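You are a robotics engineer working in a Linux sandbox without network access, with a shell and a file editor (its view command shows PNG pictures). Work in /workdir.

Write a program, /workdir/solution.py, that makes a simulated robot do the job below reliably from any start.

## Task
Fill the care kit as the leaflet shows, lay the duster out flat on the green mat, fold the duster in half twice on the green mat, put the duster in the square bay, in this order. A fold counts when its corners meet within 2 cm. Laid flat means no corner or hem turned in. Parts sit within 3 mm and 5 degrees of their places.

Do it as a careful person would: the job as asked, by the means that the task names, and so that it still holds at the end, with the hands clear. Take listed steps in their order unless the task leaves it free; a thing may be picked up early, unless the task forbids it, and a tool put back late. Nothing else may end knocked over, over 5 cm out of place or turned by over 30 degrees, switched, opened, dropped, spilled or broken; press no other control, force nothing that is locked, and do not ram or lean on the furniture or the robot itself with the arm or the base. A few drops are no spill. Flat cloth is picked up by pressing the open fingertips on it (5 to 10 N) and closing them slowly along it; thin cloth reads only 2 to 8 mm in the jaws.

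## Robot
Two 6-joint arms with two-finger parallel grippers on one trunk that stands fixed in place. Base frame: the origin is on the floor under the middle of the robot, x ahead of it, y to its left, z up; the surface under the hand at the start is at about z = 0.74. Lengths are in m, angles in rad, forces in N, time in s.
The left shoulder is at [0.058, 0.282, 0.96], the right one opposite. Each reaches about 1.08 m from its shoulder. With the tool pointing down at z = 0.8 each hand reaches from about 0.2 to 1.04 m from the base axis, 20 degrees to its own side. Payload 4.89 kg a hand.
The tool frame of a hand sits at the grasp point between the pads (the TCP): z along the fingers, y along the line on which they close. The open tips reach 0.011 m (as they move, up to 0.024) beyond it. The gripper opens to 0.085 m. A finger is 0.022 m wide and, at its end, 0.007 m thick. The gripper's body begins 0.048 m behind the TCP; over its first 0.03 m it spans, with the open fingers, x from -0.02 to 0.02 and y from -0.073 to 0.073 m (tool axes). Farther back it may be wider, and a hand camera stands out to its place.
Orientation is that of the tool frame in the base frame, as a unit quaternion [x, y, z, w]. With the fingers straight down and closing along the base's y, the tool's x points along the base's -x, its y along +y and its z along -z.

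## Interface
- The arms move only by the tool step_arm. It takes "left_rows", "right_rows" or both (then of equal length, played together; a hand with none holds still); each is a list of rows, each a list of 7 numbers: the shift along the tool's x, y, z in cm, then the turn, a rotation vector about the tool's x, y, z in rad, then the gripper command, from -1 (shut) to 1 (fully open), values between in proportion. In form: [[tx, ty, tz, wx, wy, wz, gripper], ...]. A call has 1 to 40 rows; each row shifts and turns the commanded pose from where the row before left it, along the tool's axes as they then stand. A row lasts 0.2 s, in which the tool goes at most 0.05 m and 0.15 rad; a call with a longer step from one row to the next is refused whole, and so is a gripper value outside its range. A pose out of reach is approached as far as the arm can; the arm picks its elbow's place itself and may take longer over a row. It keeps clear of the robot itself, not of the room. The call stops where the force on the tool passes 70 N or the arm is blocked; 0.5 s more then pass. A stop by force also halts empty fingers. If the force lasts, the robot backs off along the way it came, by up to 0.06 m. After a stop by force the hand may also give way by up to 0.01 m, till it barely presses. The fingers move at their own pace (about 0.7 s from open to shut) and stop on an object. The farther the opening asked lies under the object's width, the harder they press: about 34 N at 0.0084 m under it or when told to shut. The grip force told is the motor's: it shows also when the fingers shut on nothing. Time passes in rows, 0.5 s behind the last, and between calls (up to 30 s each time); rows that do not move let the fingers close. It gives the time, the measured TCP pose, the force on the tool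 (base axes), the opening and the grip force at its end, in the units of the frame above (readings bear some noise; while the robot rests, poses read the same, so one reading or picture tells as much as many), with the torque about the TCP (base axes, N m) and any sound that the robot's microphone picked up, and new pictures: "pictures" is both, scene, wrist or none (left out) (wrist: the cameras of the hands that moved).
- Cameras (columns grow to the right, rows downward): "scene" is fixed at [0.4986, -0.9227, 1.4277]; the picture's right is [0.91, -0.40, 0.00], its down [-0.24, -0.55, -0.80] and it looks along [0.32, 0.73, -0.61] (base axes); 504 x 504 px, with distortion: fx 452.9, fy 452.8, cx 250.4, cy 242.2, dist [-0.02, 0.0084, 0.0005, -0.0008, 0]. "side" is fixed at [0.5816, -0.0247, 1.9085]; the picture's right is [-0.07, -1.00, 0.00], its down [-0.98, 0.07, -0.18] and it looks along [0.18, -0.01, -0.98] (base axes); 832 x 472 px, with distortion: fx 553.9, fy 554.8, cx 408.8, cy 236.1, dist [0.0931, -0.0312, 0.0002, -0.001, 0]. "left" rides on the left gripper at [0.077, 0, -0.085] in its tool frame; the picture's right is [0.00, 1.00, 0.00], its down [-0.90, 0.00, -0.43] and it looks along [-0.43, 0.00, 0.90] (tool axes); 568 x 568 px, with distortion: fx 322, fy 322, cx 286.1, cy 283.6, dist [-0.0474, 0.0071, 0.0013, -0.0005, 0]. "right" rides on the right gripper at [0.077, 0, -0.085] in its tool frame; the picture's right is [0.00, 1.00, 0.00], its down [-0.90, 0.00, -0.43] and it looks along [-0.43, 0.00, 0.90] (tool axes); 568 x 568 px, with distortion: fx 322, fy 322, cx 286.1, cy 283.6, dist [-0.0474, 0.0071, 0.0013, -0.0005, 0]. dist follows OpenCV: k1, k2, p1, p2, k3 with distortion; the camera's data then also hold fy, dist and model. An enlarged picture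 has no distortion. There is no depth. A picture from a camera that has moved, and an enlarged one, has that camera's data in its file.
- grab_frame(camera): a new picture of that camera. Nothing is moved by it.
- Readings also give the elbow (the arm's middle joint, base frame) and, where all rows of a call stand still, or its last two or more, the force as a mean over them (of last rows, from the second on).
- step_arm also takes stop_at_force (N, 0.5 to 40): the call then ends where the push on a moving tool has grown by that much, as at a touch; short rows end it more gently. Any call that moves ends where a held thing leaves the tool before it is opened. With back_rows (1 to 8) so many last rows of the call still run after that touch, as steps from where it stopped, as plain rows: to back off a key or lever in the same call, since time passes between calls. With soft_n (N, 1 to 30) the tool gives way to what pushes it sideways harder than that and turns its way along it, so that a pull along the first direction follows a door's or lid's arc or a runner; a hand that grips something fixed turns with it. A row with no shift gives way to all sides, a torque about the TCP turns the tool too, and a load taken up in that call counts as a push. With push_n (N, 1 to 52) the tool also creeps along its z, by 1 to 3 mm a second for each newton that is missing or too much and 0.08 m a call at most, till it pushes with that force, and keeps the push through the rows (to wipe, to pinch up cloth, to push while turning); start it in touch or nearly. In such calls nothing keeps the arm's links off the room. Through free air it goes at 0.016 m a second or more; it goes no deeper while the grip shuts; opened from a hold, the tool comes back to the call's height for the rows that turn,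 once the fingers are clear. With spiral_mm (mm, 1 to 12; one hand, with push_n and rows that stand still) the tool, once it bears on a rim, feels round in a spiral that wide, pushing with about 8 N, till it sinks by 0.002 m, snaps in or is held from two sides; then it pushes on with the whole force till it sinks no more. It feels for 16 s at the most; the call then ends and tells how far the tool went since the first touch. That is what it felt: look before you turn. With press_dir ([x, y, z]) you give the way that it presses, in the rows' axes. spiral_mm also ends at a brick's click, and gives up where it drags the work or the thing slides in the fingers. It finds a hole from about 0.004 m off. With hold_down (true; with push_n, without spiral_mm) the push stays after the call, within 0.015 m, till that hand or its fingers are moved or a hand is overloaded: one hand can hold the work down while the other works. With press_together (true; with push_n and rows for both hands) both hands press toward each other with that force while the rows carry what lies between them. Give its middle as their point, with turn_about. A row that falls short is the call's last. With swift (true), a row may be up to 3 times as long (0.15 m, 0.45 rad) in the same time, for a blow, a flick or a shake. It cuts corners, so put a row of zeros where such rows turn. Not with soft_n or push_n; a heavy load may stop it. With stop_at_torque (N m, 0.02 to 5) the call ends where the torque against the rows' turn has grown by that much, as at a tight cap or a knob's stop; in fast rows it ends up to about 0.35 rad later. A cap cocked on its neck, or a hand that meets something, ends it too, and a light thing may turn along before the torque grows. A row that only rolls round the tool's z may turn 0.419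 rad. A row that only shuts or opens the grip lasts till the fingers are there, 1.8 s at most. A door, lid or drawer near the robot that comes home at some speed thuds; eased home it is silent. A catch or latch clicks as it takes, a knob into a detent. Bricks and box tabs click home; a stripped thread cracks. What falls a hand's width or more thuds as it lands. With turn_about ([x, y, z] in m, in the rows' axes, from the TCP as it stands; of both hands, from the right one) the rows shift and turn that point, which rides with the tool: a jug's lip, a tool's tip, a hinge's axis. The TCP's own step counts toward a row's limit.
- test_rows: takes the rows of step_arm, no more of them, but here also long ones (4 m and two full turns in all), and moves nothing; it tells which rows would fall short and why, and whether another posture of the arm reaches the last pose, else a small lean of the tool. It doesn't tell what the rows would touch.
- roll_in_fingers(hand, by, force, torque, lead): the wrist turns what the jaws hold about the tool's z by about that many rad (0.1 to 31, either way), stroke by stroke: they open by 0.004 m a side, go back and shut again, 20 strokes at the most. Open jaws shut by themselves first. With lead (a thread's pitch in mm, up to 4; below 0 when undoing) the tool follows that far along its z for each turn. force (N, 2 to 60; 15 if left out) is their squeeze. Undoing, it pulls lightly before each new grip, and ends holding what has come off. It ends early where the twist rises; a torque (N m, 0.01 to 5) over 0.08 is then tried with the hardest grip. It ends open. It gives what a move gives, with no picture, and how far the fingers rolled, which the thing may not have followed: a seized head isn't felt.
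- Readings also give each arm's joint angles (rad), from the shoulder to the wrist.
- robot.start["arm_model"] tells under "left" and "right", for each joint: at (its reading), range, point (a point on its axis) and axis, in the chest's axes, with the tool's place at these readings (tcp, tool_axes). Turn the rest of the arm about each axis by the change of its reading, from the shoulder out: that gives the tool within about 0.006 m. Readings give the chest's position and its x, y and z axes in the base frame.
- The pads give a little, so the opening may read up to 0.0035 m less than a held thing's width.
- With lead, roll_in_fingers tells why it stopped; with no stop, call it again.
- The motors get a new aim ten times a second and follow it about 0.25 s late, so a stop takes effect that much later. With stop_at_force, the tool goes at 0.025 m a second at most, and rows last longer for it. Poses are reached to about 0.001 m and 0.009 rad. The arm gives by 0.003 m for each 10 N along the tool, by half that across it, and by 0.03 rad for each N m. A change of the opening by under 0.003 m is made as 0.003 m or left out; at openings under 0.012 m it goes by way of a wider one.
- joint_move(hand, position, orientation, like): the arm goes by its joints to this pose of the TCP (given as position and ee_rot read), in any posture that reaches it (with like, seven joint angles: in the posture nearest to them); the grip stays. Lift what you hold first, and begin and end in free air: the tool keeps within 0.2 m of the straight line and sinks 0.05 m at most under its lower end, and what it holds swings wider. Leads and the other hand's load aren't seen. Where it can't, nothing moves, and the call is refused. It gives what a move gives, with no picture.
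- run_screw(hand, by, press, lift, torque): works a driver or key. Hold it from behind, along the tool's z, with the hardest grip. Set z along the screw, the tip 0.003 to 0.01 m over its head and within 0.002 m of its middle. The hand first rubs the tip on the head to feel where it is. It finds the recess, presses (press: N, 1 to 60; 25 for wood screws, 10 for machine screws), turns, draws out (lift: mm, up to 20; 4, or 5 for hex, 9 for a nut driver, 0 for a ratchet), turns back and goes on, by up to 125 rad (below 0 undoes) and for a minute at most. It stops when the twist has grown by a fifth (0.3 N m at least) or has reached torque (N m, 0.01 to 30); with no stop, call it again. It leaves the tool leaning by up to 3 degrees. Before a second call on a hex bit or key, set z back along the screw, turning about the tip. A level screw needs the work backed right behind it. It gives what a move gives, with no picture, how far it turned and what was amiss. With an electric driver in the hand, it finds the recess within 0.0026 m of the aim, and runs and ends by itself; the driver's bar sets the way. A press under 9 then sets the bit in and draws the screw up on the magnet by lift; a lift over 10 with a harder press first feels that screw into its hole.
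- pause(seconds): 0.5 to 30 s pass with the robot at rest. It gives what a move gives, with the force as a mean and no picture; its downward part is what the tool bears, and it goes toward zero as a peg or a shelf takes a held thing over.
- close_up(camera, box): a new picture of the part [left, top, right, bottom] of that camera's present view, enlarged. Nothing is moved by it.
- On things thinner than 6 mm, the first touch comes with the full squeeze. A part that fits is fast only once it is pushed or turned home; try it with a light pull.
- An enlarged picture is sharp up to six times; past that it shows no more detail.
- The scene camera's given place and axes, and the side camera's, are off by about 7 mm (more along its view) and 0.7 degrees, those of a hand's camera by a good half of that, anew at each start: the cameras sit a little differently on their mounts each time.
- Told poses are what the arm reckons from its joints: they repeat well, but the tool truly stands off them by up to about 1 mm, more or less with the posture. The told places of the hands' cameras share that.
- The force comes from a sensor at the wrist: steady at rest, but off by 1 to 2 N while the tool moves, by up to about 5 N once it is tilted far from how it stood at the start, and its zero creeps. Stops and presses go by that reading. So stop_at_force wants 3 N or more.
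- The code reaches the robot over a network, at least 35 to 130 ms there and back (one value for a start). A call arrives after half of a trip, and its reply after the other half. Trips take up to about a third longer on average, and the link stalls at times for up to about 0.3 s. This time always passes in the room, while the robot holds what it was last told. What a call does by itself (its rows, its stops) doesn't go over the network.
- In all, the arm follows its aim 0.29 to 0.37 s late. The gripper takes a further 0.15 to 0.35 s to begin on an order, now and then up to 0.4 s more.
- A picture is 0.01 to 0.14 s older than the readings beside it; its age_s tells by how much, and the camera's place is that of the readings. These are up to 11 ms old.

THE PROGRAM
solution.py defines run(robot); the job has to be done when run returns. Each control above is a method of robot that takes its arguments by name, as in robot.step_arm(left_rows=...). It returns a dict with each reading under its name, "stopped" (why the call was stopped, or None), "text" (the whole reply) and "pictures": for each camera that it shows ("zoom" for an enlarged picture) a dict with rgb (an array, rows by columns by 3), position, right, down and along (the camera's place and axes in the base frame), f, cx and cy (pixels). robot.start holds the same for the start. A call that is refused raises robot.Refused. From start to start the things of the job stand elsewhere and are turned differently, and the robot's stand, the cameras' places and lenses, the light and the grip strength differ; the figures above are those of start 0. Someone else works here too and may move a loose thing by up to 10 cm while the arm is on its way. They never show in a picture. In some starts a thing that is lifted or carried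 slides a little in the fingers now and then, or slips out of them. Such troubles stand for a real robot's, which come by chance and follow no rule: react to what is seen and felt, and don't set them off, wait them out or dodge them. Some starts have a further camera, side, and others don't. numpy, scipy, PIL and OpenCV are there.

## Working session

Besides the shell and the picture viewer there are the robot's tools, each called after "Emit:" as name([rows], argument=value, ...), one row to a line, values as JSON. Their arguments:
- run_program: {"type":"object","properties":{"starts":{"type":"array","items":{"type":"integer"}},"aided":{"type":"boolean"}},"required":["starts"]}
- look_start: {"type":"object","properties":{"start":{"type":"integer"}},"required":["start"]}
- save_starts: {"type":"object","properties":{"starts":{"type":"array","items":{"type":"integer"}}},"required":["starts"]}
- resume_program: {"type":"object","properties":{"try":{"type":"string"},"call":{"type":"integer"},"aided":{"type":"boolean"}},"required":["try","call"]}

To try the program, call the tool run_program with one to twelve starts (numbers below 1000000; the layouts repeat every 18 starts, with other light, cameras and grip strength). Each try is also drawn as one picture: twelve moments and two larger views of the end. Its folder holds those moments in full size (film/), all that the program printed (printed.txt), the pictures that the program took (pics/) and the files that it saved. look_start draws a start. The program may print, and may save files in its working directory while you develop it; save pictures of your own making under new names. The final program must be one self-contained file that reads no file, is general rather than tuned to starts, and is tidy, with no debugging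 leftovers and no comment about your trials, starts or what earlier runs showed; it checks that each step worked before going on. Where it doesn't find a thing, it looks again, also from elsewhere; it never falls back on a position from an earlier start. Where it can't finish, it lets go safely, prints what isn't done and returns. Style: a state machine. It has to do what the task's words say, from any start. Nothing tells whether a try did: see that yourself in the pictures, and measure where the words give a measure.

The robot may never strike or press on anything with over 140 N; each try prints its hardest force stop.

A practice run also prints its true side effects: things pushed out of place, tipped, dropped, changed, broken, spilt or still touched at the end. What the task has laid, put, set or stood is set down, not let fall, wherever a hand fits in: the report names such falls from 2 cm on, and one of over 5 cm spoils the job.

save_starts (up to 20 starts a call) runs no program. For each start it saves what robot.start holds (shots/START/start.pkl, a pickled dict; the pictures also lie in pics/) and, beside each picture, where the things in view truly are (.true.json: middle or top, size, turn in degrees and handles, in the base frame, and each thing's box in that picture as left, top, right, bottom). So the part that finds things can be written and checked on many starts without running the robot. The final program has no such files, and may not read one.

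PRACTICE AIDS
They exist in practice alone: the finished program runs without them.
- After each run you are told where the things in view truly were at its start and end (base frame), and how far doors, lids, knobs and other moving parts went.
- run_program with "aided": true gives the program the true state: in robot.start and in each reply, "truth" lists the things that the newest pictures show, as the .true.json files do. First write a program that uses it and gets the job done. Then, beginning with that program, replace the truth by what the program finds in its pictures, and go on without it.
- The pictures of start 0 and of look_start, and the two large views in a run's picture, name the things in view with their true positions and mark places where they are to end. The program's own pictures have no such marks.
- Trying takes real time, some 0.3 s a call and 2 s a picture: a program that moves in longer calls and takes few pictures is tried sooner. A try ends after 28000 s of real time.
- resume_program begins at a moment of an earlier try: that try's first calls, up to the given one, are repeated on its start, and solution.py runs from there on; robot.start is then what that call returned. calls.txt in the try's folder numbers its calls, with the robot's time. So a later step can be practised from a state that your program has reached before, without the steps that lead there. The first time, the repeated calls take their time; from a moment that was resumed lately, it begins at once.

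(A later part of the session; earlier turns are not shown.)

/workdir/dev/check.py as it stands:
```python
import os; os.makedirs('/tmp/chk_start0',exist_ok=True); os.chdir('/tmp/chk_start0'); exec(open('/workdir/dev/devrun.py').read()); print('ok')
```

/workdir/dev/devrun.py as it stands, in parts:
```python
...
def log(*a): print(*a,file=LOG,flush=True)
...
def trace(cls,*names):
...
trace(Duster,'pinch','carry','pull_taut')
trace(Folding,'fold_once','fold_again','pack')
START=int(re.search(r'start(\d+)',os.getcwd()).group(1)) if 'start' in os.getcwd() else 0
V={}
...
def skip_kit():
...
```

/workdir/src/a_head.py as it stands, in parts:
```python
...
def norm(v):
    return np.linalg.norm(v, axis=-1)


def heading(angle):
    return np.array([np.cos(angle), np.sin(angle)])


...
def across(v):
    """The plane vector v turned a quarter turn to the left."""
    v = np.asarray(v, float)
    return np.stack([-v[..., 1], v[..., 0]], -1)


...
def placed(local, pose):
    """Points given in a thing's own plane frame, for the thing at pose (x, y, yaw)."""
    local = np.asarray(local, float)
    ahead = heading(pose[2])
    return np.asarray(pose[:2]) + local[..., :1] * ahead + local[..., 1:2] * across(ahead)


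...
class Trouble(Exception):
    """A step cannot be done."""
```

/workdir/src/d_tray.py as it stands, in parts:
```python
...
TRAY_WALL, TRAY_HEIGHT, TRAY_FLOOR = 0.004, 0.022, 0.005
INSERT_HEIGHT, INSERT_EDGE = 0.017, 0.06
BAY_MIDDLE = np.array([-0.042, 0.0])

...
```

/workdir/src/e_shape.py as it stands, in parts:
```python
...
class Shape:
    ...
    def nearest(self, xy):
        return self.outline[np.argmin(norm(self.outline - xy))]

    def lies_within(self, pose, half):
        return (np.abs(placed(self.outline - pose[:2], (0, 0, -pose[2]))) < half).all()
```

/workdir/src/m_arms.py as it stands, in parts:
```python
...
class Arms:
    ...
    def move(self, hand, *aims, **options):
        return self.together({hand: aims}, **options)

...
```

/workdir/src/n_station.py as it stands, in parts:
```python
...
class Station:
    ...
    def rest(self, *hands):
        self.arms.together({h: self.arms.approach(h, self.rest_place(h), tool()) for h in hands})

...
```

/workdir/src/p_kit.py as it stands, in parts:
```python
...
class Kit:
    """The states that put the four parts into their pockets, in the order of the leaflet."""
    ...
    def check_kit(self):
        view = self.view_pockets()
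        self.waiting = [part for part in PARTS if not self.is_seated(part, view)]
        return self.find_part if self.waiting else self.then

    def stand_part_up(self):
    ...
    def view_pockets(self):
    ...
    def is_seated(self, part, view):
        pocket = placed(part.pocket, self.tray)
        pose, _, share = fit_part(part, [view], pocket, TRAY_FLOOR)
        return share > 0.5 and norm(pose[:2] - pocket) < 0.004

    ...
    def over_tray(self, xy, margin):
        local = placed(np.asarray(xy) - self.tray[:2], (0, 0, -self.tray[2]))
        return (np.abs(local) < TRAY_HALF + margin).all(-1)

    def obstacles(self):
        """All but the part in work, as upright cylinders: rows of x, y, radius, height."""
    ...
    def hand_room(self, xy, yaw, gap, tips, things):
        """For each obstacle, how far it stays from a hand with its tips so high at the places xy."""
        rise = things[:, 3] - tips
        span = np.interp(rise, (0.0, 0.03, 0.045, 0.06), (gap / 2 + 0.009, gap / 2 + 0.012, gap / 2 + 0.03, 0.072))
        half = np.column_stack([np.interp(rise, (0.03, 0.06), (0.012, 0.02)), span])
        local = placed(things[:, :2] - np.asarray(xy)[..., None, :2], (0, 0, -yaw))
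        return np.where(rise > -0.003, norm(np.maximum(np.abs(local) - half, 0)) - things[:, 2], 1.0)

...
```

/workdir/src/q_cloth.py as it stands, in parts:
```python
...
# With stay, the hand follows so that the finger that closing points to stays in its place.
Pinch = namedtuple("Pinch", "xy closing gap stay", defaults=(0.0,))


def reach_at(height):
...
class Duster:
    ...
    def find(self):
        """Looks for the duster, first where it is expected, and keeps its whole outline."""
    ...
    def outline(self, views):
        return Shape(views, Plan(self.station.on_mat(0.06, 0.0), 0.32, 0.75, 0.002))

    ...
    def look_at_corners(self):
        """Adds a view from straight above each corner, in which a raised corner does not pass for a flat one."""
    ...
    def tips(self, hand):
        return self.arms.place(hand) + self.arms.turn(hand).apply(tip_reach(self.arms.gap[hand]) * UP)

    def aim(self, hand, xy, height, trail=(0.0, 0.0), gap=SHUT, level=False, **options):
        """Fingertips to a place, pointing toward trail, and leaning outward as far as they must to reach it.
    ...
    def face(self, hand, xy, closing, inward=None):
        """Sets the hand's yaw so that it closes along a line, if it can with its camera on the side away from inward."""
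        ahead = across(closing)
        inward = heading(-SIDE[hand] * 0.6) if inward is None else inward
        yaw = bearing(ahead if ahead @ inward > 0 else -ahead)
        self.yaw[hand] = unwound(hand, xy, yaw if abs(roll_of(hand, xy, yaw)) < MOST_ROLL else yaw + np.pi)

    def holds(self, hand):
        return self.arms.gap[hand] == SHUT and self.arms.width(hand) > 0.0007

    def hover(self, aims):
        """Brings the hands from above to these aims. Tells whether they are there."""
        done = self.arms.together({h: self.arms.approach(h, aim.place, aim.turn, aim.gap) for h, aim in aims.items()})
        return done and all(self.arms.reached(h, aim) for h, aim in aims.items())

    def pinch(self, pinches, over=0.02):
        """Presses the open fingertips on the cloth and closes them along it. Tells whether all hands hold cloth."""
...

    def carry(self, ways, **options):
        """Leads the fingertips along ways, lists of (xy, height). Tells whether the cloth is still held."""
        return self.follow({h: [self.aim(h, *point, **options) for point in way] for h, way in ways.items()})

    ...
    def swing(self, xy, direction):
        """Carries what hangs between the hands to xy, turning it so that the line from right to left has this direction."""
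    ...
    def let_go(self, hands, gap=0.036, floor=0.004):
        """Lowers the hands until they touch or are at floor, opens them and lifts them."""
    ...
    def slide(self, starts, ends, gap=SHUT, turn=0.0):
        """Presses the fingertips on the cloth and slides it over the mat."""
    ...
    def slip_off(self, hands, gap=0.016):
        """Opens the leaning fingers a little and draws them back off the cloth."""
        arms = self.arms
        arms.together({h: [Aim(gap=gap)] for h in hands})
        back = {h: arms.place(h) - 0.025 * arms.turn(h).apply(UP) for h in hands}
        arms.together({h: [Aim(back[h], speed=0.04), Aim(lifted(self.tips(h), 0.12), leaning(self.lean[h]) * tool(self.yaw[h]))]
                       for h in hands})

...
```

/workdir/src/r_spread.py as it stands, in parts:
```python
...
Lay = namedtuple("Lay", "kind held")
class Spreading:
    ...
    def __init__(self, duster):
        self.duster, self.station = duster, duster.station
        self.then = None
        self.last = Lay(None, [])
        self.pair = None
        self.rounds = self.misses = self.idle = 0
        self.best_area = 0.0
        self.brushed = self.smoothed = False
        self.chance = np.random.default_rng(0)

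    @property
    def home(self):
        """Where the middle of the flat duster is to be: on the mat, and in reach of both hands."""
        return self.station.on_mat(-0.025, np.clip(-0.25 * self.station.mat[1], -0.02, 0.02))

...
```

```bash
cd /workdir; cp src/s_fold.py dev/s_fold_old.py; cat > src/s_fold.py <<'EOF'


# ---------------------------------------------------------------- folding and packing the duster

SCOOP_LEAN = 0.85


class Folding:
    """The states that fold the flat duster twice and lay it in the bay.

    Each fold is made as with a towel: the cloth is pinched on the crease and raised until its
    halves hang together, then drawn in over the edge of the bench, so that no hem is tucked under.
    """

    def __init__(self, duster, kit, spreading):
        self.duster, self.kit, self.spreading, self.station = duster, kit, spreading, duster.station
        self.then = None
        self.folds = self.restarts = self.misses = 0
        self.packed = False

    # ---- states

    def fold_once(self):
        duster, shape = self.duster, self.duster.shape
        ahead = heading(shape.pose[2])
        pinches = {}
        for hand in HANDS:
            outward = SIDE[hand] * across(ahead)
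            ends = [tip.xy for tip in shape.tips if (tip.xy - shape.middle) @ outward > 0]
            pinches[hand] = Pinch(shape.nearest(np.mean(ends, 0)) - 0.014 * outward, ahead, V.get('gap1', 0.04))
        self.fold(pinches, self.spreading.home[1] - self.station.mat[1], V.get('trail1', 0.45), -0.035, V.get('edge1', True))
        return self.check_strip

    def check_strip(self):
        shape = self.duster.find()
        if self.is_folded(shape, 1, slack=0.008) and self.is_folded(self.duster.look_at_corners(), 1):
            self.folds = 1
            return self.fold_again
        return self.start_over

    def fold_again(self):
        duster, shape = self.duster, self.duster.shape
        ahead = heading(shape.pose[2])
        near, far = HANDS if self.station.mat[1] < 0 else HANDS[::-1]
        insets = (0.022, 0.016) if V.get('edge1', True) else (0.016, 0.022)
        offsets = {near: insets[0] - shape.half[0], far: shape.half[0] - insets[1]}
        duster.lean[near] = 0.4 * ahead
        pinches = {h: Pinch(placed((offsets[h], 0.0), shape.pose), across(ahead), V.get('gap2', 0.065)) for h in HANDS}
        left = np.clip(-0.04 * SIDE[near] - self.station.mat[1], -0.09, 0.09)
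        if self.fold(pinches, left, V.get('trail2', 0.6), -0.05, V.get('edge2', True)):
            return self.turn_packet
        return self.check_strip if self.may_repeat() else self.start_over

    def turn_packet(self):
        """Slides the packet to the side of the bay and turns it, so that its last crease faces the tray."""
        duster, station = self.duster, self.station
        self.kit.view_pockets()
        shape = duster.find()
        if not self.is_folded(shape, 2, slack=0.008):
            return self.start_over
        station.rest("left")
        duster.yaw["right"] = shape.pose[2] + np.pi / 2
        duster.expected = np.array([placed(BAY_MIDDLE, self.kit.tray)[0], station.mat[1]])
        duster.slide({"right": shape.pose[:2]}, {"right": duster.expected}, gap=0.08,
                     turn=self.kit.tray[2] - shape.pose[2] - np.pi / 2)
        return self.check_packet

    def check_packet(self):
        shape = self.duster.find()
        if self.is_folded(shape, 2, slack=0.008) and self.is_folded(self.duster.look_at_corners(), 2):
            self.folds = 2
            return self.pack
        return self.start_over

    def pack(self):
        """Takes the packet by its crease and draws it over the rim into the bay."""
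        duster, shape, tray = self.duster, self.duster.shape, self.kit.tray
        left = across(heading(shape.pose[2]))
        self.station.rest("left")
        held = duster.scoop("right", shape.nearest(shape.pose[:2] - shape.half[1] * left), left)
        if held and duster.carry({"right": [(duster.tips("right")[:2] - 0.03 * left, 0.05, 0.7 * left)]}, speed=0.06):
            duster.yaw["right"] += tray[2] - shape.pose[2]
            duster.expected = placed(BAY_MIDDLE, tray)
            duster.carry({"right": [(placed(BAY_MIDDLE + (0.0, y), tray), height, lean * across(heading(tray[2])))
                                    for y, height, lean in ((0.1, 0.06, 0.7), (-0.02, 0.05, 0.7), (-0.05, 0.02, 0.55))]},
                         speed=0.08)
        duster.slip_off(["right"])
        return self.check_bay

    def check_bay(self):
        shape = self.duster.find()
        bay = np.append(placed(BAY_MIDDLE, self.kit.tray), self.kit.tray[2])
        if shape.lies_within(bay, BAY_HALF) and self.is_folded(shape, 2, slack=0.004):
            self.packed = True
            return self.then
        on_mat = shape.lies_within(self.station.mat, MAT_SIDE / 2)
        return self.check_packet if on_mat and self.may_repeat() else self.start_over

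    def start_over(self):
        """A fold that is not right is not mended: the duster is spread again."""
        self.restarts += 1
        if self.restarts > V.get('restarts', 12):
            raise Trouble("the duster's corners cannot be made to meet")
        self.folds = self.misses = 0
        self.spreading.forget()
        return self.fetch if self.kit.over_tray(self.duster.shape.outline, 0.0).any() else self.spreading.survey

    def fetch(self):
        """Brings the duster back from the tray to the mat."""
        duster, shape, kit = self.duster, self.duster.shape, self.kit
        spots = shape.middle + np.multiply.outer((0.0, 0.35, 0.7), shape.outline[::10] - shape.middle).reshape(-1, 2)
        room = kit.hand_room(spots, 0.0, 0.05, TRAY_FLOOR, kit.obstacles()).min(-1)
        xy = spots[np.argmax(np.minimum(room, 0.03) + 0.1 * spots[:, 1])]
        held = duster.pinch({"right": Pinch(xy, heading(np.pi / 2), 0.05)}, over=0.06)
        if held:
            duster.expected = home = self.spreading.home
            duster.carry({"right": [(xy, 0.2), (home - (0.0, 0.05), 0.25), (home + (0.0, 0.08), 0.03)]})
        duster.let_go(["right"])
        duster.find()
        return self.spreading.survey if held else self.start_over

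    # ---- handling and judging

    def fold(self, pinches, left, trail, end, edge):
        """Hangs the duster from its crease and lays it on the mat, so far to the left of the middle."""
        duster, station = self.duster, self.station
        done = duster.pinch(pinches)
        half = norm(duster.tips("left")[:2] - duster.tips("right")[:2]) / 2

        def both(*points):
            return {h: [(station.on_mat(ahead, left + SIDE[h] * half), height, (-lean, 0.0)) for ahead, height, lean in points]
                    for h in HANDS}

        done = done and duster.carry({h: [(duster.tips(h)[:2], 0.15)] for h in HANDS}, speed=0.06)
        done = done and duster.swing(station.on_mat(station.edge - 0.04 if edge else 0.07, left), station.mat[2] + np.pi / 2)
        if edge:
            done = done and duster.carry(both((station.edge - 0.04, 0.04, 0.0), (station.edge + 0.025, 0.025, trail / 2),
                                              (station.edge + 0.065, 0.02, trail), (end - 0.015, 0.02, trail), (end, 0.012, trail)), speed=0.07)
        else:
            done = done and duster.carry(both((0.05, 0.135, -trail), (-0.06, 0.07, -trail), (-0.125, 0.012, -trail)), speed=0.07)
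        duster.expected = station.on_mat(-0.08, left)
        if done:
            duster.slip_off(HANDS)
        else:
            duster.let_go(HANDS)
        return done

    def may_repeat(self):
        self.misses += 1
        return self.misses < 4

    @staticmethod
    def is_folded(shape, folds, slack=0.0):
        """Whether the outline is the rectangle of so many folds. Corners that miss each other widen or fray it."""
        slack += V.get('slack', 0.0)
        sides = 2 * shape.half - DUSTER_SIDE / np.array([2, folds])
        return (sides > -0.014 - slack).all() and (sides < 0.006 + slack).all() and shape.flaw < 0.008 + slack
EOF
python3 - <<'EOF'
import re
p='/workdir/src/q_cloth.py'; s=open(p).read()
s=s.replace('''    def carry(self, ways, **options):
        """Leads the fingertips''','''    def scoop(self, hand, foot, inward):
        """Slides one finger of the leaning hand under the cloth's edge at foot and takes all its layers."""
        arms, sine = self.arms, np.sin(SCOOP_LEAN)

        def lower_finger(depth, height, gap=0.05, **options):
            return self.aim(hand, foot + (depth + gap / 2 * np.cos(SCOOP_LEAN)) * inward,
                            height + (gap / 2 + 0.007) * sine, SCOOP_LEAN * inward, gap, **options)

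        self.face(hand, foot, inward)
        if not self.hover({hand: lower_finger(-0.015, 0.015)}):
            return False
        arms.move(hand, lower_finger(-0.015, -0.004, speed=CREEP / 2), stop_at_force=3)
        floor = self.tips(hand)[2] - BENCH_Z - 0.032 * sine + 0.001
        arms.move(hand, lower_finger(-0.015, floor), lower_finger(0.025, floor, speed=0.03))
        arms.move(hand, *(lower_finger(0.025, floor + 0.001, gap, rows=2) for gap in (0.035, 0.02, 0.012)), Aim(gap=SHUT, rows=3))
        return self.holds(hand)

    def carry(self, ways, **options):
        """Leads the fingertips''')
s=s.replace('''Pinch = namedtuple("Pinch", "xy closing gap stay", defaults=(0.0,))
''','''Pinch = namedtuple("Pinch", "xy closing gap stay", defaults=(0.0,))
SCOOP_LEAN = 0.85
''')
open(p,'w').write(s)
p='/workdir/src/s_fold.py'; s=open(p).read(); s=s.replace('SCOOP_LEAN = 0.85\n\n\n',''); open(p,'w').write(s)
p='/workdir/src/d_tray.py'; s=open(p).read(); s=s.replace('BAY_MIDDLE = np.array([-0.042, 0.0])','BAY_MIDDLE, BAY_HALF = np.array([-0.042, 0.0]), 0.1'); open(p,'w').write(s)
p='/workdir/src/r_spread.py'; s=open(p).read()
s=s.replace('''        self.then = None
        self.last = Lay(None, [])
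        self.pair = None
        self.rounds = self.misses = self.idle = 0
        self.best_area = 0.0
        self.brushed = self.smoothed = False
        self.chance = np.random.default_rng(0)
''','''        self.then = None
        self.chance = np.random.default_rng(0)
        self.forget()

    def forget(self):
        self.last = Lay(None, [])
        self.pair = None
        self.rounds = self.misses = self.idle = 0
        self.best_area = 0.0
        self.brushed = self.smoothed = False
''')
open(p,'w').write(s)
p='/workdir/src/p_kit.py'; s=open(p).read()
s=s.replace('''        view = self.view_pockets()
        self.waiting = [part for part in PARTS if not self.is_seated(part, view)]
''','''        view = self.view_pockets()
        self.heap = np.zeros((0, 2))
        self.waiting = [part for part in PARTS if not self.is_seated(part, view)]
''')
open(p,'w').write(s)
p='/workdir/dev/devrun.py'; s=open(p).read()
s=s.replace("trace(Folding,'fold_once','fold_again','pack')","trace(Folding,'fold_once','fold_again','pack','turn_packet','check_strip','check_packet','check_bay','start_over','fetch'); trace(Duster,'scoop'); trace(Spreading,'smooth')")
open(p,'w').write(s)
EOF
cat > dev/exp.py <<'EOF'
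skip_kit(); V.update(rounds=16,restarts=1,slack=0.006)
_fp=Kit.find_part
def fp(self):
    self.tray=np.array([0.78,round(self.station.mat[1],2)-0.31,0.0]); return _fp(self)
Kit.find_part=fp
V['edge1']=START%3!=0
if not V['edge1']: V['trail1']=0.7
log('V',V)
EOF
cat dev/check.py; python3 dev/check.py
```

```text
import os; os.makedirs('/tmp/chk_start0',exist_ok=True); os.chdir('/tmp/chk_start0'); exec(open('/workdir/dev/devrun.py').read()); print('ok')
ok
```

Emit:
run_program(starts=[60,61,62,63,64,65,66,67,68,69,70,71], aided=true)

```text
start 60: the program ran to its end; ended at 431 s after 160 calls; force stops 0; side effects: none; picture: runs/044_start60/film.png
truly, at the start (base frame, m): wax tin middle [0.645, 0.245, 0.753], turned -101.0 degrees; horsehair brush middle [0.695, 0.333, 0.756], turned 3.0 degrees; balm bottle middle [0.677, 0.44, 0.779], turned -100.0 degrees; edge slicker middle [0.719, 0.254, 0.771], turned -26.0 degrees; duster middle [0.878, 0.357, 0.759], its own corners [[0.849, 0.472, 0.741], [0.886, 0.369, 0.741], [0.976, 0.265, 0.741], [0.866, 0.414, 0.781]], 23% lying open; green mat top [0.79, 0.04, 0.74], turned -90.0 degrees; square bay top [0.738, -0.27, 0.745], turned -90.0 degrees; care kit tray middle [0.78, -0.27, 0.751], turned -90.0 degrees
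truly, at the end (base frame, m): wax tin middle [0.624, 0.318, 0.753], turned -100.0 degrees; horsehair brush middle [0.689, 0.594, 0.756], turned 180.0 degrees; balm bottle middle [0.762, 0.593, 0.779], turned -8.0 degrees; edge slicker middle [0.829, 0.595, 0.771], turned 60.0 degrees; duster middle [0.735, -0.27, 0.752], its own corners [[0.811, -0.2, 0.761], [0.788, -0.2, 0.757], [0.809, -0.212, 0.746], [0.787, -0.189, 0.746]], 26% lying open; green mat top [0.79, 0.04, 0.74], turned -90.0 degrees; square bay top [0.738, -0.27, 0.745], turned -90.0 degrees; care kit tray middle [0.78, -0.27, 0.751], turned -90.0 degrees

start 61: the program ran to its end; ended at 955 s after 352 calls; force stops 0; side effects: none; picture: runs/044_start61/film.png
truly, at the start (base frame, m): wax tin middle [0.757, 0.08, 0.753], turned 15.0 degrees; horsehair brush middle [0.734, 0.421, 0.756], turned 161.0 degrees; balm bottle middle [0.712, 0.317, 0.779], turned 154.0 degrees; edge slicker middle [0.654, 0.25, 0.771], turned -138.0 degrees; duster middle [0.909, 0.246, 0.764], its own corners [[0.899, 0.364, 0.743], [0.932, 0.26, 0.741], [1.003, 0.158, 0.741], [0.856, 0.279, 0.758]], 19% lying open; green mat top [0.79, -0.01, 0.74], turned -90.0 degrees; square bay top [0.738, -0.32, 0.745], turned -90.0 degrees; care kit tray middle [0.78, -0.32, 0.751], turned -90.0 degrees
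truly, at the end (base frame, m): wax tin middle [0.62, 0.543, 0.753], turned 104.0 degrees; horsehair brush middle [0.734, 0.421, 0.756], turned 161.0 degrees; balm bottle middle [0.688, 0.545, 0.779], turned -116.0 degrees; edge slicker middle [0.76, 0.546, 0.771], turned -49.0 degrees; duster middle [0.74, -0.313, 0.75], its own corners [[0.821, -0.262, 0.752], [0.795, -0.244, 0.755], [0.778, -0.221, 0.76], [0.813, -0.246, 0.75]], 28% lying open; green mat top [0.79, -0.01, 0.74], turned -90.0 degrees; square bay top [0.738, -0.32, 0.745], turned -90.0 degrees; care kit tray middle [0.78, -0.32, 0.751], turned -90.0 degrees; door lever middle [0.389, 0.772, 1.021], turned to -0.0 degrees (shut 0.0, open 40.0)
truly, parts that move: door lever turns from 0 (shut) to 40 (open) degrees: -0 at the start, -0 to -0 on the way, -0 at the end
Not done: the duster's corners cannot be made to meet

start 62: the program ran to its end; ended at 640 s after 243 calls; force stops 1, the hardest at 70 N; side effects: none; picture: runs/044_start62/film.png
truly, at the start (base frame, m): wax tin middle [0.599, 0.109, 0.753], turned -32.0 degrees; horsehair brush middle [0.726, 0.311, 0.756], turned 166.0 degrees; balm bottle middle [0.708, 0.154, 0.779], turned -64.0 degrees; edge slicker middle [0.606, 0.276, 0.771], turned 16.0 degrees; duster middle [0.925, 0.159, 0.758], its own corners [[0.902, 0.267, 0.741], [0.908, 0.163, 0.741], [1.028, 0.046, 0.741], [0.827, 0.156, 0.741]], 31% lying open; green mat top [0.79, -0.11, 0.74], turned -90.0 degrees; square bay top [0.738, -0.42, 0.745], turned -90.0 degrees; care kit tray middle [0.78, -0.42, 0.751], turned -90.0 degrees
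truly, at the end (base frame, m): wax tin middle [0.621, 0.445, 0.753], turned 60.0 degrees; horsehair brush middle [0.731, 0.328, 0.756], turned 175.0 degrees; balm bottle middle [0.689, 0.448, 0.779], turned 27.0 degrees; edge slicker middle [0.606, 0.276, 0.771], turned 16.0 degrees; duster middle [0.738, -0.415, 0.75], its own corners [[0.797, -0.325, 0.746], [0.801, -0.342, 0.746], [0.821, -0.369, 0.75], [0.808, -0.351, 0.747]], 29% lying open; green mat top [0.79, -0.11, 0.74], turned -90.0 degrees; square bay top [0.738, -0.42, 0.745], turned -90.0 degrees; care kit tray middle [0.78, -0.42, 0.751], turned -90.0 degrees

start 63: the program ran to its end; ended at 1174 s after 448 calls; force stops 0; side effects: care wax on the floor; picture: runs/044_start63/film.png
truly, at the start (base frame, m): wax tin middle [0.632, 0.248, 0.753], turned 54.0 degrees; horsehair brush middle [0.633, 0.386, 0.756], turned -170.0 degrees; balm bottle middle [0.713, 0.309, 0.779], turned 73.0 degrees; edge slicker middle [0.752, 0.253, 0.771], turned 0.0 degrees; duster middle [0.918, 0.38, 0.761], its own corners [[0.906, 0.497, 0.742], [0.922, 0.397, 0.741], [1.011, 0.267, 0.741], [0.853, 0.414, 0.748]], 20% lying open; green mat top [0.79, 0.04, 0.74], turned -90.0 degrees; square bay top [0.738, -0.27, 0.745], turned -90.0 degrees; care kit tray middle [0.78, -0.27, 0.751], turned -90.0 degrees; door lever middle [0.389, 0.822, 1.021], turned to -0.0 degrees (shut 0.0, open 40.0)
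truly, at the end (base frame, m): wax tin middle [0.515, 0.181, 0.013], turned 63.0 degrees; horsehair brush middle [0.633, 0.386, 0.756], turned -170.0 degrees; balm bottle middle [0.691, 0.597, 0.779], turned 164.0 degrees; edge slicker middle [0.76, 0.595, 0.771], turned 90.0 degrees; duster middle [0.736, -0.262, 0.751], its own corners [[0.802, -0.204, 0.766], [0.782, -0.175, 0.755], [0.777, -0.188, 0.751], [0.799, -0.188, 0.746]], 26% lying open; green mat top [0.79, 0.04, 0.74], turned -90.0 degrees; square bay top [0.737, -0.27, 0.745], turned -90.0 degrees; care kit tray middle [0.78, -0.27, 0.751], turned -90.0 degrees
truly, parts that move: door lever turns from 0 (shut) to 40 (open) degrees: -0 at the start, -0 to -0 on the way, -0 at the end

start 64: the program ran to its end; ended at 517 s after 203 calls; force stops 0; side effects: none; picture: runs/044_start64/film.png
truly, at the start (base frame, m): wax tin middle [0.703, 0.125, 0.753], turned -79.0 degrees; horsehair brush middle [0.764, 0.264, 0.756], turned 173.0 degrees; balm bottle middle [0.825, 0.404, 0.779], turned -2.0 degrees; edge slicker middle [0.633, 0.197, 0.771], turned -123.0 degrees; duster middle [0.896, 0.14, 0.76], its own corners [[0.869, 0.259, 0.741], [0.862, 0.141, 0.741], [0.998, 0.04, 0.741], [0.838, 0.138, 0.741]], 23% lying open; green mat top [0.79, -0.11, 0.74], turned -90.0 degrees; square bay top [0.738, -0.42, 0.745], turned -90.0 degrees; door lever middle [0.389, 0.672, 1.021], turned to -0.0 degrees (shut 0.0, open 40.0); care kit tray middle [0.78, -0.42, 0.751], turned -90.0 degrees
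truly, at the end (base frame, m): wax tin middle [0.62, 0.445, 0.753], turned 10.0 degrees; horsehair brush middle [0.69, 0.445, 0.756], turned 180.0 degrees; balm bottle middle [0.825, 0.404, 0.779], turned -2.0 degrees; edge slicker middle [0.633, 0.197, 0.771], turned -123.0 degrees; duster middle [0.742, -0.406, 0.75], its own corners [[0.804, -0.332, 0.748], [0.814, -0.337, 0.747], [0.816, -0.34, 0.751], [0.812, -0.341, 0.746]], 26% lying open; green mat top [0.79, -0.11, 0.74], turned -90.0 degrees; square bay top [0.738, -0.42, 0.745], turned -90.0 degrees; care kit tray middle [0.78, -0.42, 0.751], turned -90.0 degrees; door lever middle [0.389, 0.672, 1.021], turned to -0.0 degrees (shut 0.0, open 40.0)
truly, parts that move: door lever turns from 0 (shut) to 40 (open) degrees: -0 at the start, -0 to -0 on the way, -0 at the end

start 65: the program ran to its end; ended at 487 s after 181 calls; force stops 0; side effects: none; picture: runs/044_start65/film.png
truly, at the start (base frame, m): wax tin middle [0.68, 0.097, 0.753], turned -55.0 degrees; horsehair brush middle [0.765, 0.266, 0.756], turned 81.0 degrees; balm bottle middle [0.664, 0.328, 0.779], turned 53.0 degrees; edge slicker middle [0.706, 0.194, 0.771], turned -118.0 degrees; duster middle [0.932, 0.16, 0.759], its own corners [[0.89, 0.26, 0.741], [0.92, 0.167, 0.741], [1.008, 0.124, 0.745], [0.856, 0.118, 0.741]], 22% lying open; green mat top [0.79, -0.11, 0.74], turned -90.0 degrees; square bay top [0.738, -0.42, 0.745], turned -90.0 degrees; care kit tray middle [0.78, -0.42, 0.751], turned -90.0 degrees
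truly, at the end (base frame, m): wax tin middle [0.779, -0.018, 0.753], turned -125.0 degrees; horsehair brush middle [0.69, 0.444, 0.756], turned 180.0 degrees; balm bottle middle [0.664, 0.328, 0.779], turned 53.0 degrees; edge slicker middle [0.759, 0.443, 0.771], turned -29.0 degrees; duster middle [0.74, -0.413, 0.75], its own corners [[0.803, -0.325, 0.758], [0.808, -0.335, 0.747], [0.802, -0.352, 0.753], [0.799, -0.346, 0.751]], 28% lying open; green mat top [0.79, -0.11, 0.74], turned -90.0 degrees; square bay top [0.737, -0.42, 0.745], turned -90.0 degrees; care kit tray middle [0.78, -0.42, 0.751], turned -90.0 degrees
truly, parts that move: door lever turns from 0 (shut) to 40 (open) degrees: -0 at the start, -0 to -0 on the way, -0 at the end

start 66: the program ran to its end; ended at 390 s after 151 calls; force stops 0; side effects: none; picture: runs/044_start66/film.png
truly, at the start (base frame, m): wax tin middle [0.638, 0.283, 0.753], turned 171.0 degrees; horsehair brush middle [0.66, 0.391, 0.756], turned -31.0 degrees; balm bottle middle [0.79, 0.308, 0.779], turned -112.0 degrees; edge slicker middle [0.718, 0.26, 0.771], turned 170.0 degrees; duster middle [0.933, 0.228, 0.76], its own corners [[0.951, 0.367, 0.742], [0.92, 0.235, 0.741], [1.015, 0.11, 0.741], [0.846, 0.225, 0.742]], 28% lying open; green mat top [0.79, -0.06, 0.74], turned -90.0 degrees; square bay top [0.738, -0.37, 0.745], turned -90.0 degrees; door lever middle [0.389, 0.722, 1.021], turned to -0.0 degrees (shut 0.0, open 40.0); care kit tray middle [0.78, -0.37, 0.751], turned -90.0 degrees
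truly, at the end (base frame, m): wax tin middle [0.638, 0.283, 0.753], turned 171.0 degrees; horsehair brush middle [0.66, 0.391, 0.756], turned -31.0 degrees; balm bottle middle [0.619, 0.496, 0.779], turned -22.0 degrees; edge slicker middle [0.69, 0.495, 0.771], turned -100.0 degrees; duster middle [0.735, -0.363, 0.751], its own corners [[0.66, -0.302, 0.754], [0.668, -0.307, 0.765], [0.671, -0.283, 0.75], [0.676, -0.286, 0.75]], 25% lying open; green mat top [0.79, -0.06, 0.74], turned -90.0 degrees; square bay top [0.738, -0.37, 0.745], turned -90.0 degrees; care kit tray middle [0.78, -0.37, 0.751], turned -90.0 degrees; door lever middle [0.389, 0.722, 1.021], turned to -0.0 degrees (shut 0.0, open 40.0)
truly, parts that move: door lever turns from 0 (shut) to 40 (open) degrees: -0 at the start, -0 to -0 on the way, -0 at the end

start 67: the program ran to its end; ended at 398 s after 150 calls; force stops 0; side effects: none; picture: runs/044_start67/film.png
truly, at the start (base frame, m): wax tin middle [0.688, 0.105, 0.753], turned -86.0 degrees; horsehair brush middle [0.675, 0.356, 0.756], turned 43.0 degrees; balm bottle middle [0.691, 0.204, 0.779], turned -175.0 degrees; edge slicker middle [0.762, 0.203, 0.771], turned -157.0 degrees; duster middle [0.882, 0.153, 0.758], its own corners [[0.868, 0.278, 0.742], [0.865, 0.171, 0.741], [0.978, 0.054, 0.744], [0.814, 0.174, 0.741]], 25% lying open; green mat top [0.79, -0.11, 0.74], turned -90.0 degrees; square bay top [0.738, -0.42, 0.745], turned -90.0 degrees
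truly, at the end (base frame, m): wax tin middle [0.62, 0.444, 0.753], turned 6.0 degrees; horsehair brush middle [0.675, 0.356, 0.756], turned 43.0 degrees; balm bottle middle [0.689, 0.445, 0.779], turned -84.0 degrees; edge slicker middle [0.76, 0.445, 0.771], turned -67.0 degrees; duster middle [0.742, -0.416, 0.75], its own corners [[0.815, -0.346, 0.748], [0.815, -0.365, 0.752], [0.791, -0.335, 0.746], [0.813, -0.345, 0.753]], 25% lying open; green mat top [0.79, -0.11, 0.74], turned -90.0 degrees; square bay top [0.737, -0.42, 0.745], turned -90.0 degrees; care kit tray middle [0.78, -0.42, 0.751], turned -90.0 degrees

start 68: the program ran to its end; ended at 401 s after 151 calls; force stops 0; side effects: none; picture: runs/044_start68/film.png
truly, at the start (base frame, m): wax tin middle [0.64, 0.196, 0.753], turned -151.0 degrees; horsehair brush middle [0.778, 0.348, 0.756], turned -78.0 degrees; balm bottle middle [0.756, 0.424, 0.779], turned -45.0 degrees; edge slicker middle [0.648, 0.368, 0.771], turned -122.0 degrees; duster middle [0.892, 0.254, 0.76], its own corners [[0.863, 0.378, 0.743], [0.895, 0.267, 0.741], [0.993, 0.186, 0.741], [0.82, 0.257, 0.741]], 25% lying open; green mat top [0.79, -0.01, 0.74], turned -90.0 degrees; square bay top [0.738, -0.32, 0.745], turned -90.0 degrees; care kit tray middle [0.78, -0.32, 0.751], turned -90.0 degrees
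truly, at the end (base frame, m): wax tin middle [0.621, 0.542, 0.753], turned -62.0 degrees; horsehair brush middle [0.691, 0.545, 0.756], turned -1.0 degrees; balm bottle middle [0.756, 0.424, 0.779], turned -45.0 degrees; edge slicker middle [0.648, 0.368, 0.771], turned -122.0 degrees; duster middle [0.742, -0.317, 0.75], its own corners [[0.807, -0.246, 0.75], [0.806, -0.248, 0.753], [0.813, -0.246, 0.746], [0.809, -0.243, 0.748]], 25% lying open; green mat top [0.79, -0.01, 0.74], turned -90.0 degrees; square bay top [0.738, -0.32, 0.745], turned -90.0 degrees; care kit tray middle [0.78, -0.32, 0.751], turned -90.0 degrees

start 69: the program ran to its end; ended at 601 s after 228 calls; force stops 0; side effects: none; picture: runs/044_start69/film.png
truly, at the start (base frame, m): wax tin middle [0.653, 0.245, 0.753], turned -48.0 degrees; horsehair brush middle [0.69, 0.363, 0.756], turned -130.0 degrees; balm bottle middle [0.728, 0.213, 0.779], turned -168.0 degrees; edge slicker middle [0.649, 0.106, 0.771], turned 78.0 degrees; duster middle [0.854, 0.154, 0.761], its own corners [[0.846, 0.27, 0.744], [0.861, 0.17, 0.741], [0.953, 0.062, 0.741], [0.782, 0.179, 0.742]], 20% lying open; green mat top [0.79, -0.11, 0.74], turned -90.0 degrees; square bay top [0.738, -0.42, 0.745], turned -90.0 degrees; care kit tray middle [0.78, -0.42, 0.751], turned -90.0 degrees
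truly, at the end (base frame, m): wax tin middle [0.662, 0.526, 0.753], turned 44.0 degrees; horsehair brush middle [0.69, 0.363, 0.756], turned -130.0 degrees; balm bottle middle [0.689, 0.446, 0.779], turned -80.0 degrees; edge slicker middle [0.759, 0.446, 0.771], turned 169.0 degrees; duster middle [0.737, -0.409, 0.749], its own corners [[0.671, -0.345, 0.763], [0.668, -0.339, 0.746], [0.675, -0.327, 0.748], [0.667, -0.341, 0.747]], 26% lying open; green mat top [0.79, -0.11, 0.74], turned -90.0 degrees; square bay top [0.738, -0.42, 0.745], turned -90.0 degrees; care kit tray middle [0.78, -0.42, 0.751], turned -90.0 degrees; door lever middle [0.389, 0.672, 1.021], turned to -0.0 degrees (shut 0.0, open 40.0)
truly, parts that move: door lever turns from 0 (shut) to 40 (open) degrees: -0 at the start, -0 to -0 on the way, -0 at the end

start 70: the program ran to its end; ended at 1029 s after 404 calls; force stops 0; side effects: none; picture: runs/044_start70/film.png
truly, at the start (base frame, m): wax tin middle [0.688, 0.094, 0.753], turned -40.0 degrees; horsehair brush middle [0.665, 0.326, 0.756], turned -100.0 degrees; balm bottle middle [0.746, 0.391, 0.779], turned -36.0 degrees; edge slicker middle [0.801, 0.233, 0.771], turned -13.0 degrees; duster middle [0.927, 0.148, 0.759], its own corners [[0.879, 0.251, 0.741], [0.914, 0.148, 0.741], [1.045, 0.085, 0.747], [0.855, 0.149, 0.741]], 25% lying open; green mat top [0.79, -0.11, 0.74], turned -90.0 degrees; square bay top [0.738, -0.42, 0.745], turned -90.0 degrees; care kit tray middle [0.78, -0.42, 0.751], turned -90.0 degrees; door lever middle [0.389, 0.672, 1.021], turned to -0.0 degrees (shut 0.0, open 40.0); care kit leaflet middle [1.147, -0.379, 0.873], turned -95.0 degrees
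truly, at the end (base frame, m): wax tin middle [0.62, 0.444, 0.753], turned 50.0 degrees; horsehair brush middle [0.665, 0.326, 0.756], turned -100.0 degrees; balm bottle middle [0.746, 0.391, 0.779], turned -36.0 degrees; edge slicker middle [0.69, 0.446, 0.771], turned 78.0 degrees; duster middle [0.718, -0.107, 0.746], its own corners [[0.787, -0.271, 0.748], [0.832, -0.034, 0.752], [0.626, 0.043, 0.741], [0.693, -0.198, 0.741]], 73% lying open; green mat top [0.79, -0.11, 0.74], turned -90.0 degrees; square bay top [0.738, -0.42, 0.745], turned -90.0 degrees; care kit tray middle [0.78, -0.42, 0.751], turned -90.0 degrees; door lever middle [0.389, 0.672, 1.021], turned to -0.0 degrees (shut 0.0, open 40.0)
truly, parts that move: door lever turns from 0 (shut) to 40 (open) degrees: -0 at the start, -0 to -0 on the way, -0 at the end
Not done: the duster cannot be laid flat

start 71: the program ran to its end; ended at 905 s after 336 calls; force stops 0; side effects: none; picture: runs/044_start71/film.png
truly, at the start (base frame, m): wax tin middle [0.643, 0.333, 0.753], turned -113.0 degrees; horsehair brush middle [0.741, 0.527, 0.756], turned -109.0 degrees; balm bottle middle [0.827, 0.547, 0.779], turned -77.0 degrees; edge slicker middle [0.606, 0.447, 0.771], turned 14.0 degrees; duster middle [0.877, 0.313, 0.76], its own corners [[0.825, 0.404, 0.741], [0.87, 0.322, 0.741], [0.99, 0.241, 0.741], [0.8, 0.305, 0.741]], 24% lying open; green mat top [0.79, 0.09, 0.74], turned -90.0 degrees; square bay top [0.738, -0.22, 0.745], turned -90.0 degrees; care kit tray middle [0.78, -0.22, 0.751], turned -90.0 degrees
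truly, at the end (base frame, m): wax tin middle [0.619, 0.646, 0.753], turned -26.0 degrees; horsehair brush middle [0.741, 0.527, 0.756], turned -109.0 degrees; balm bottle middle [0.827, 0.547, 0.779], turned -77.0 degrees; edge slicker middle [0.606, 0.447, 0.771], turned 14.0 degrees; duster middle [0.738, -0.215, 0.75], its own corners [[0.66, -0.166, 0.754], [0.669, -0.141, 0.746], [0.679, -0.127, 0.75], [0.666, -0.153, 0.75]], 28% lying open; green mat top [0.79, 0.09, 0.74], turned -90.0 degrees; square bay top [0.738, -0.22, 0.745], turned -90.0 degrees; care kit tray middle [0.78, -0.22, 0.751], turned -90.0 degrees; door lever middle [0.389, 0.872, 1.021], turned to -0.0 degrees (shut 0.0, open 40.0)
truly, parts that move: door lever turns from 0 (shut) to 40 (open) degrees: -0 at the start, -0 to -0 on the way, -0 at the end
```

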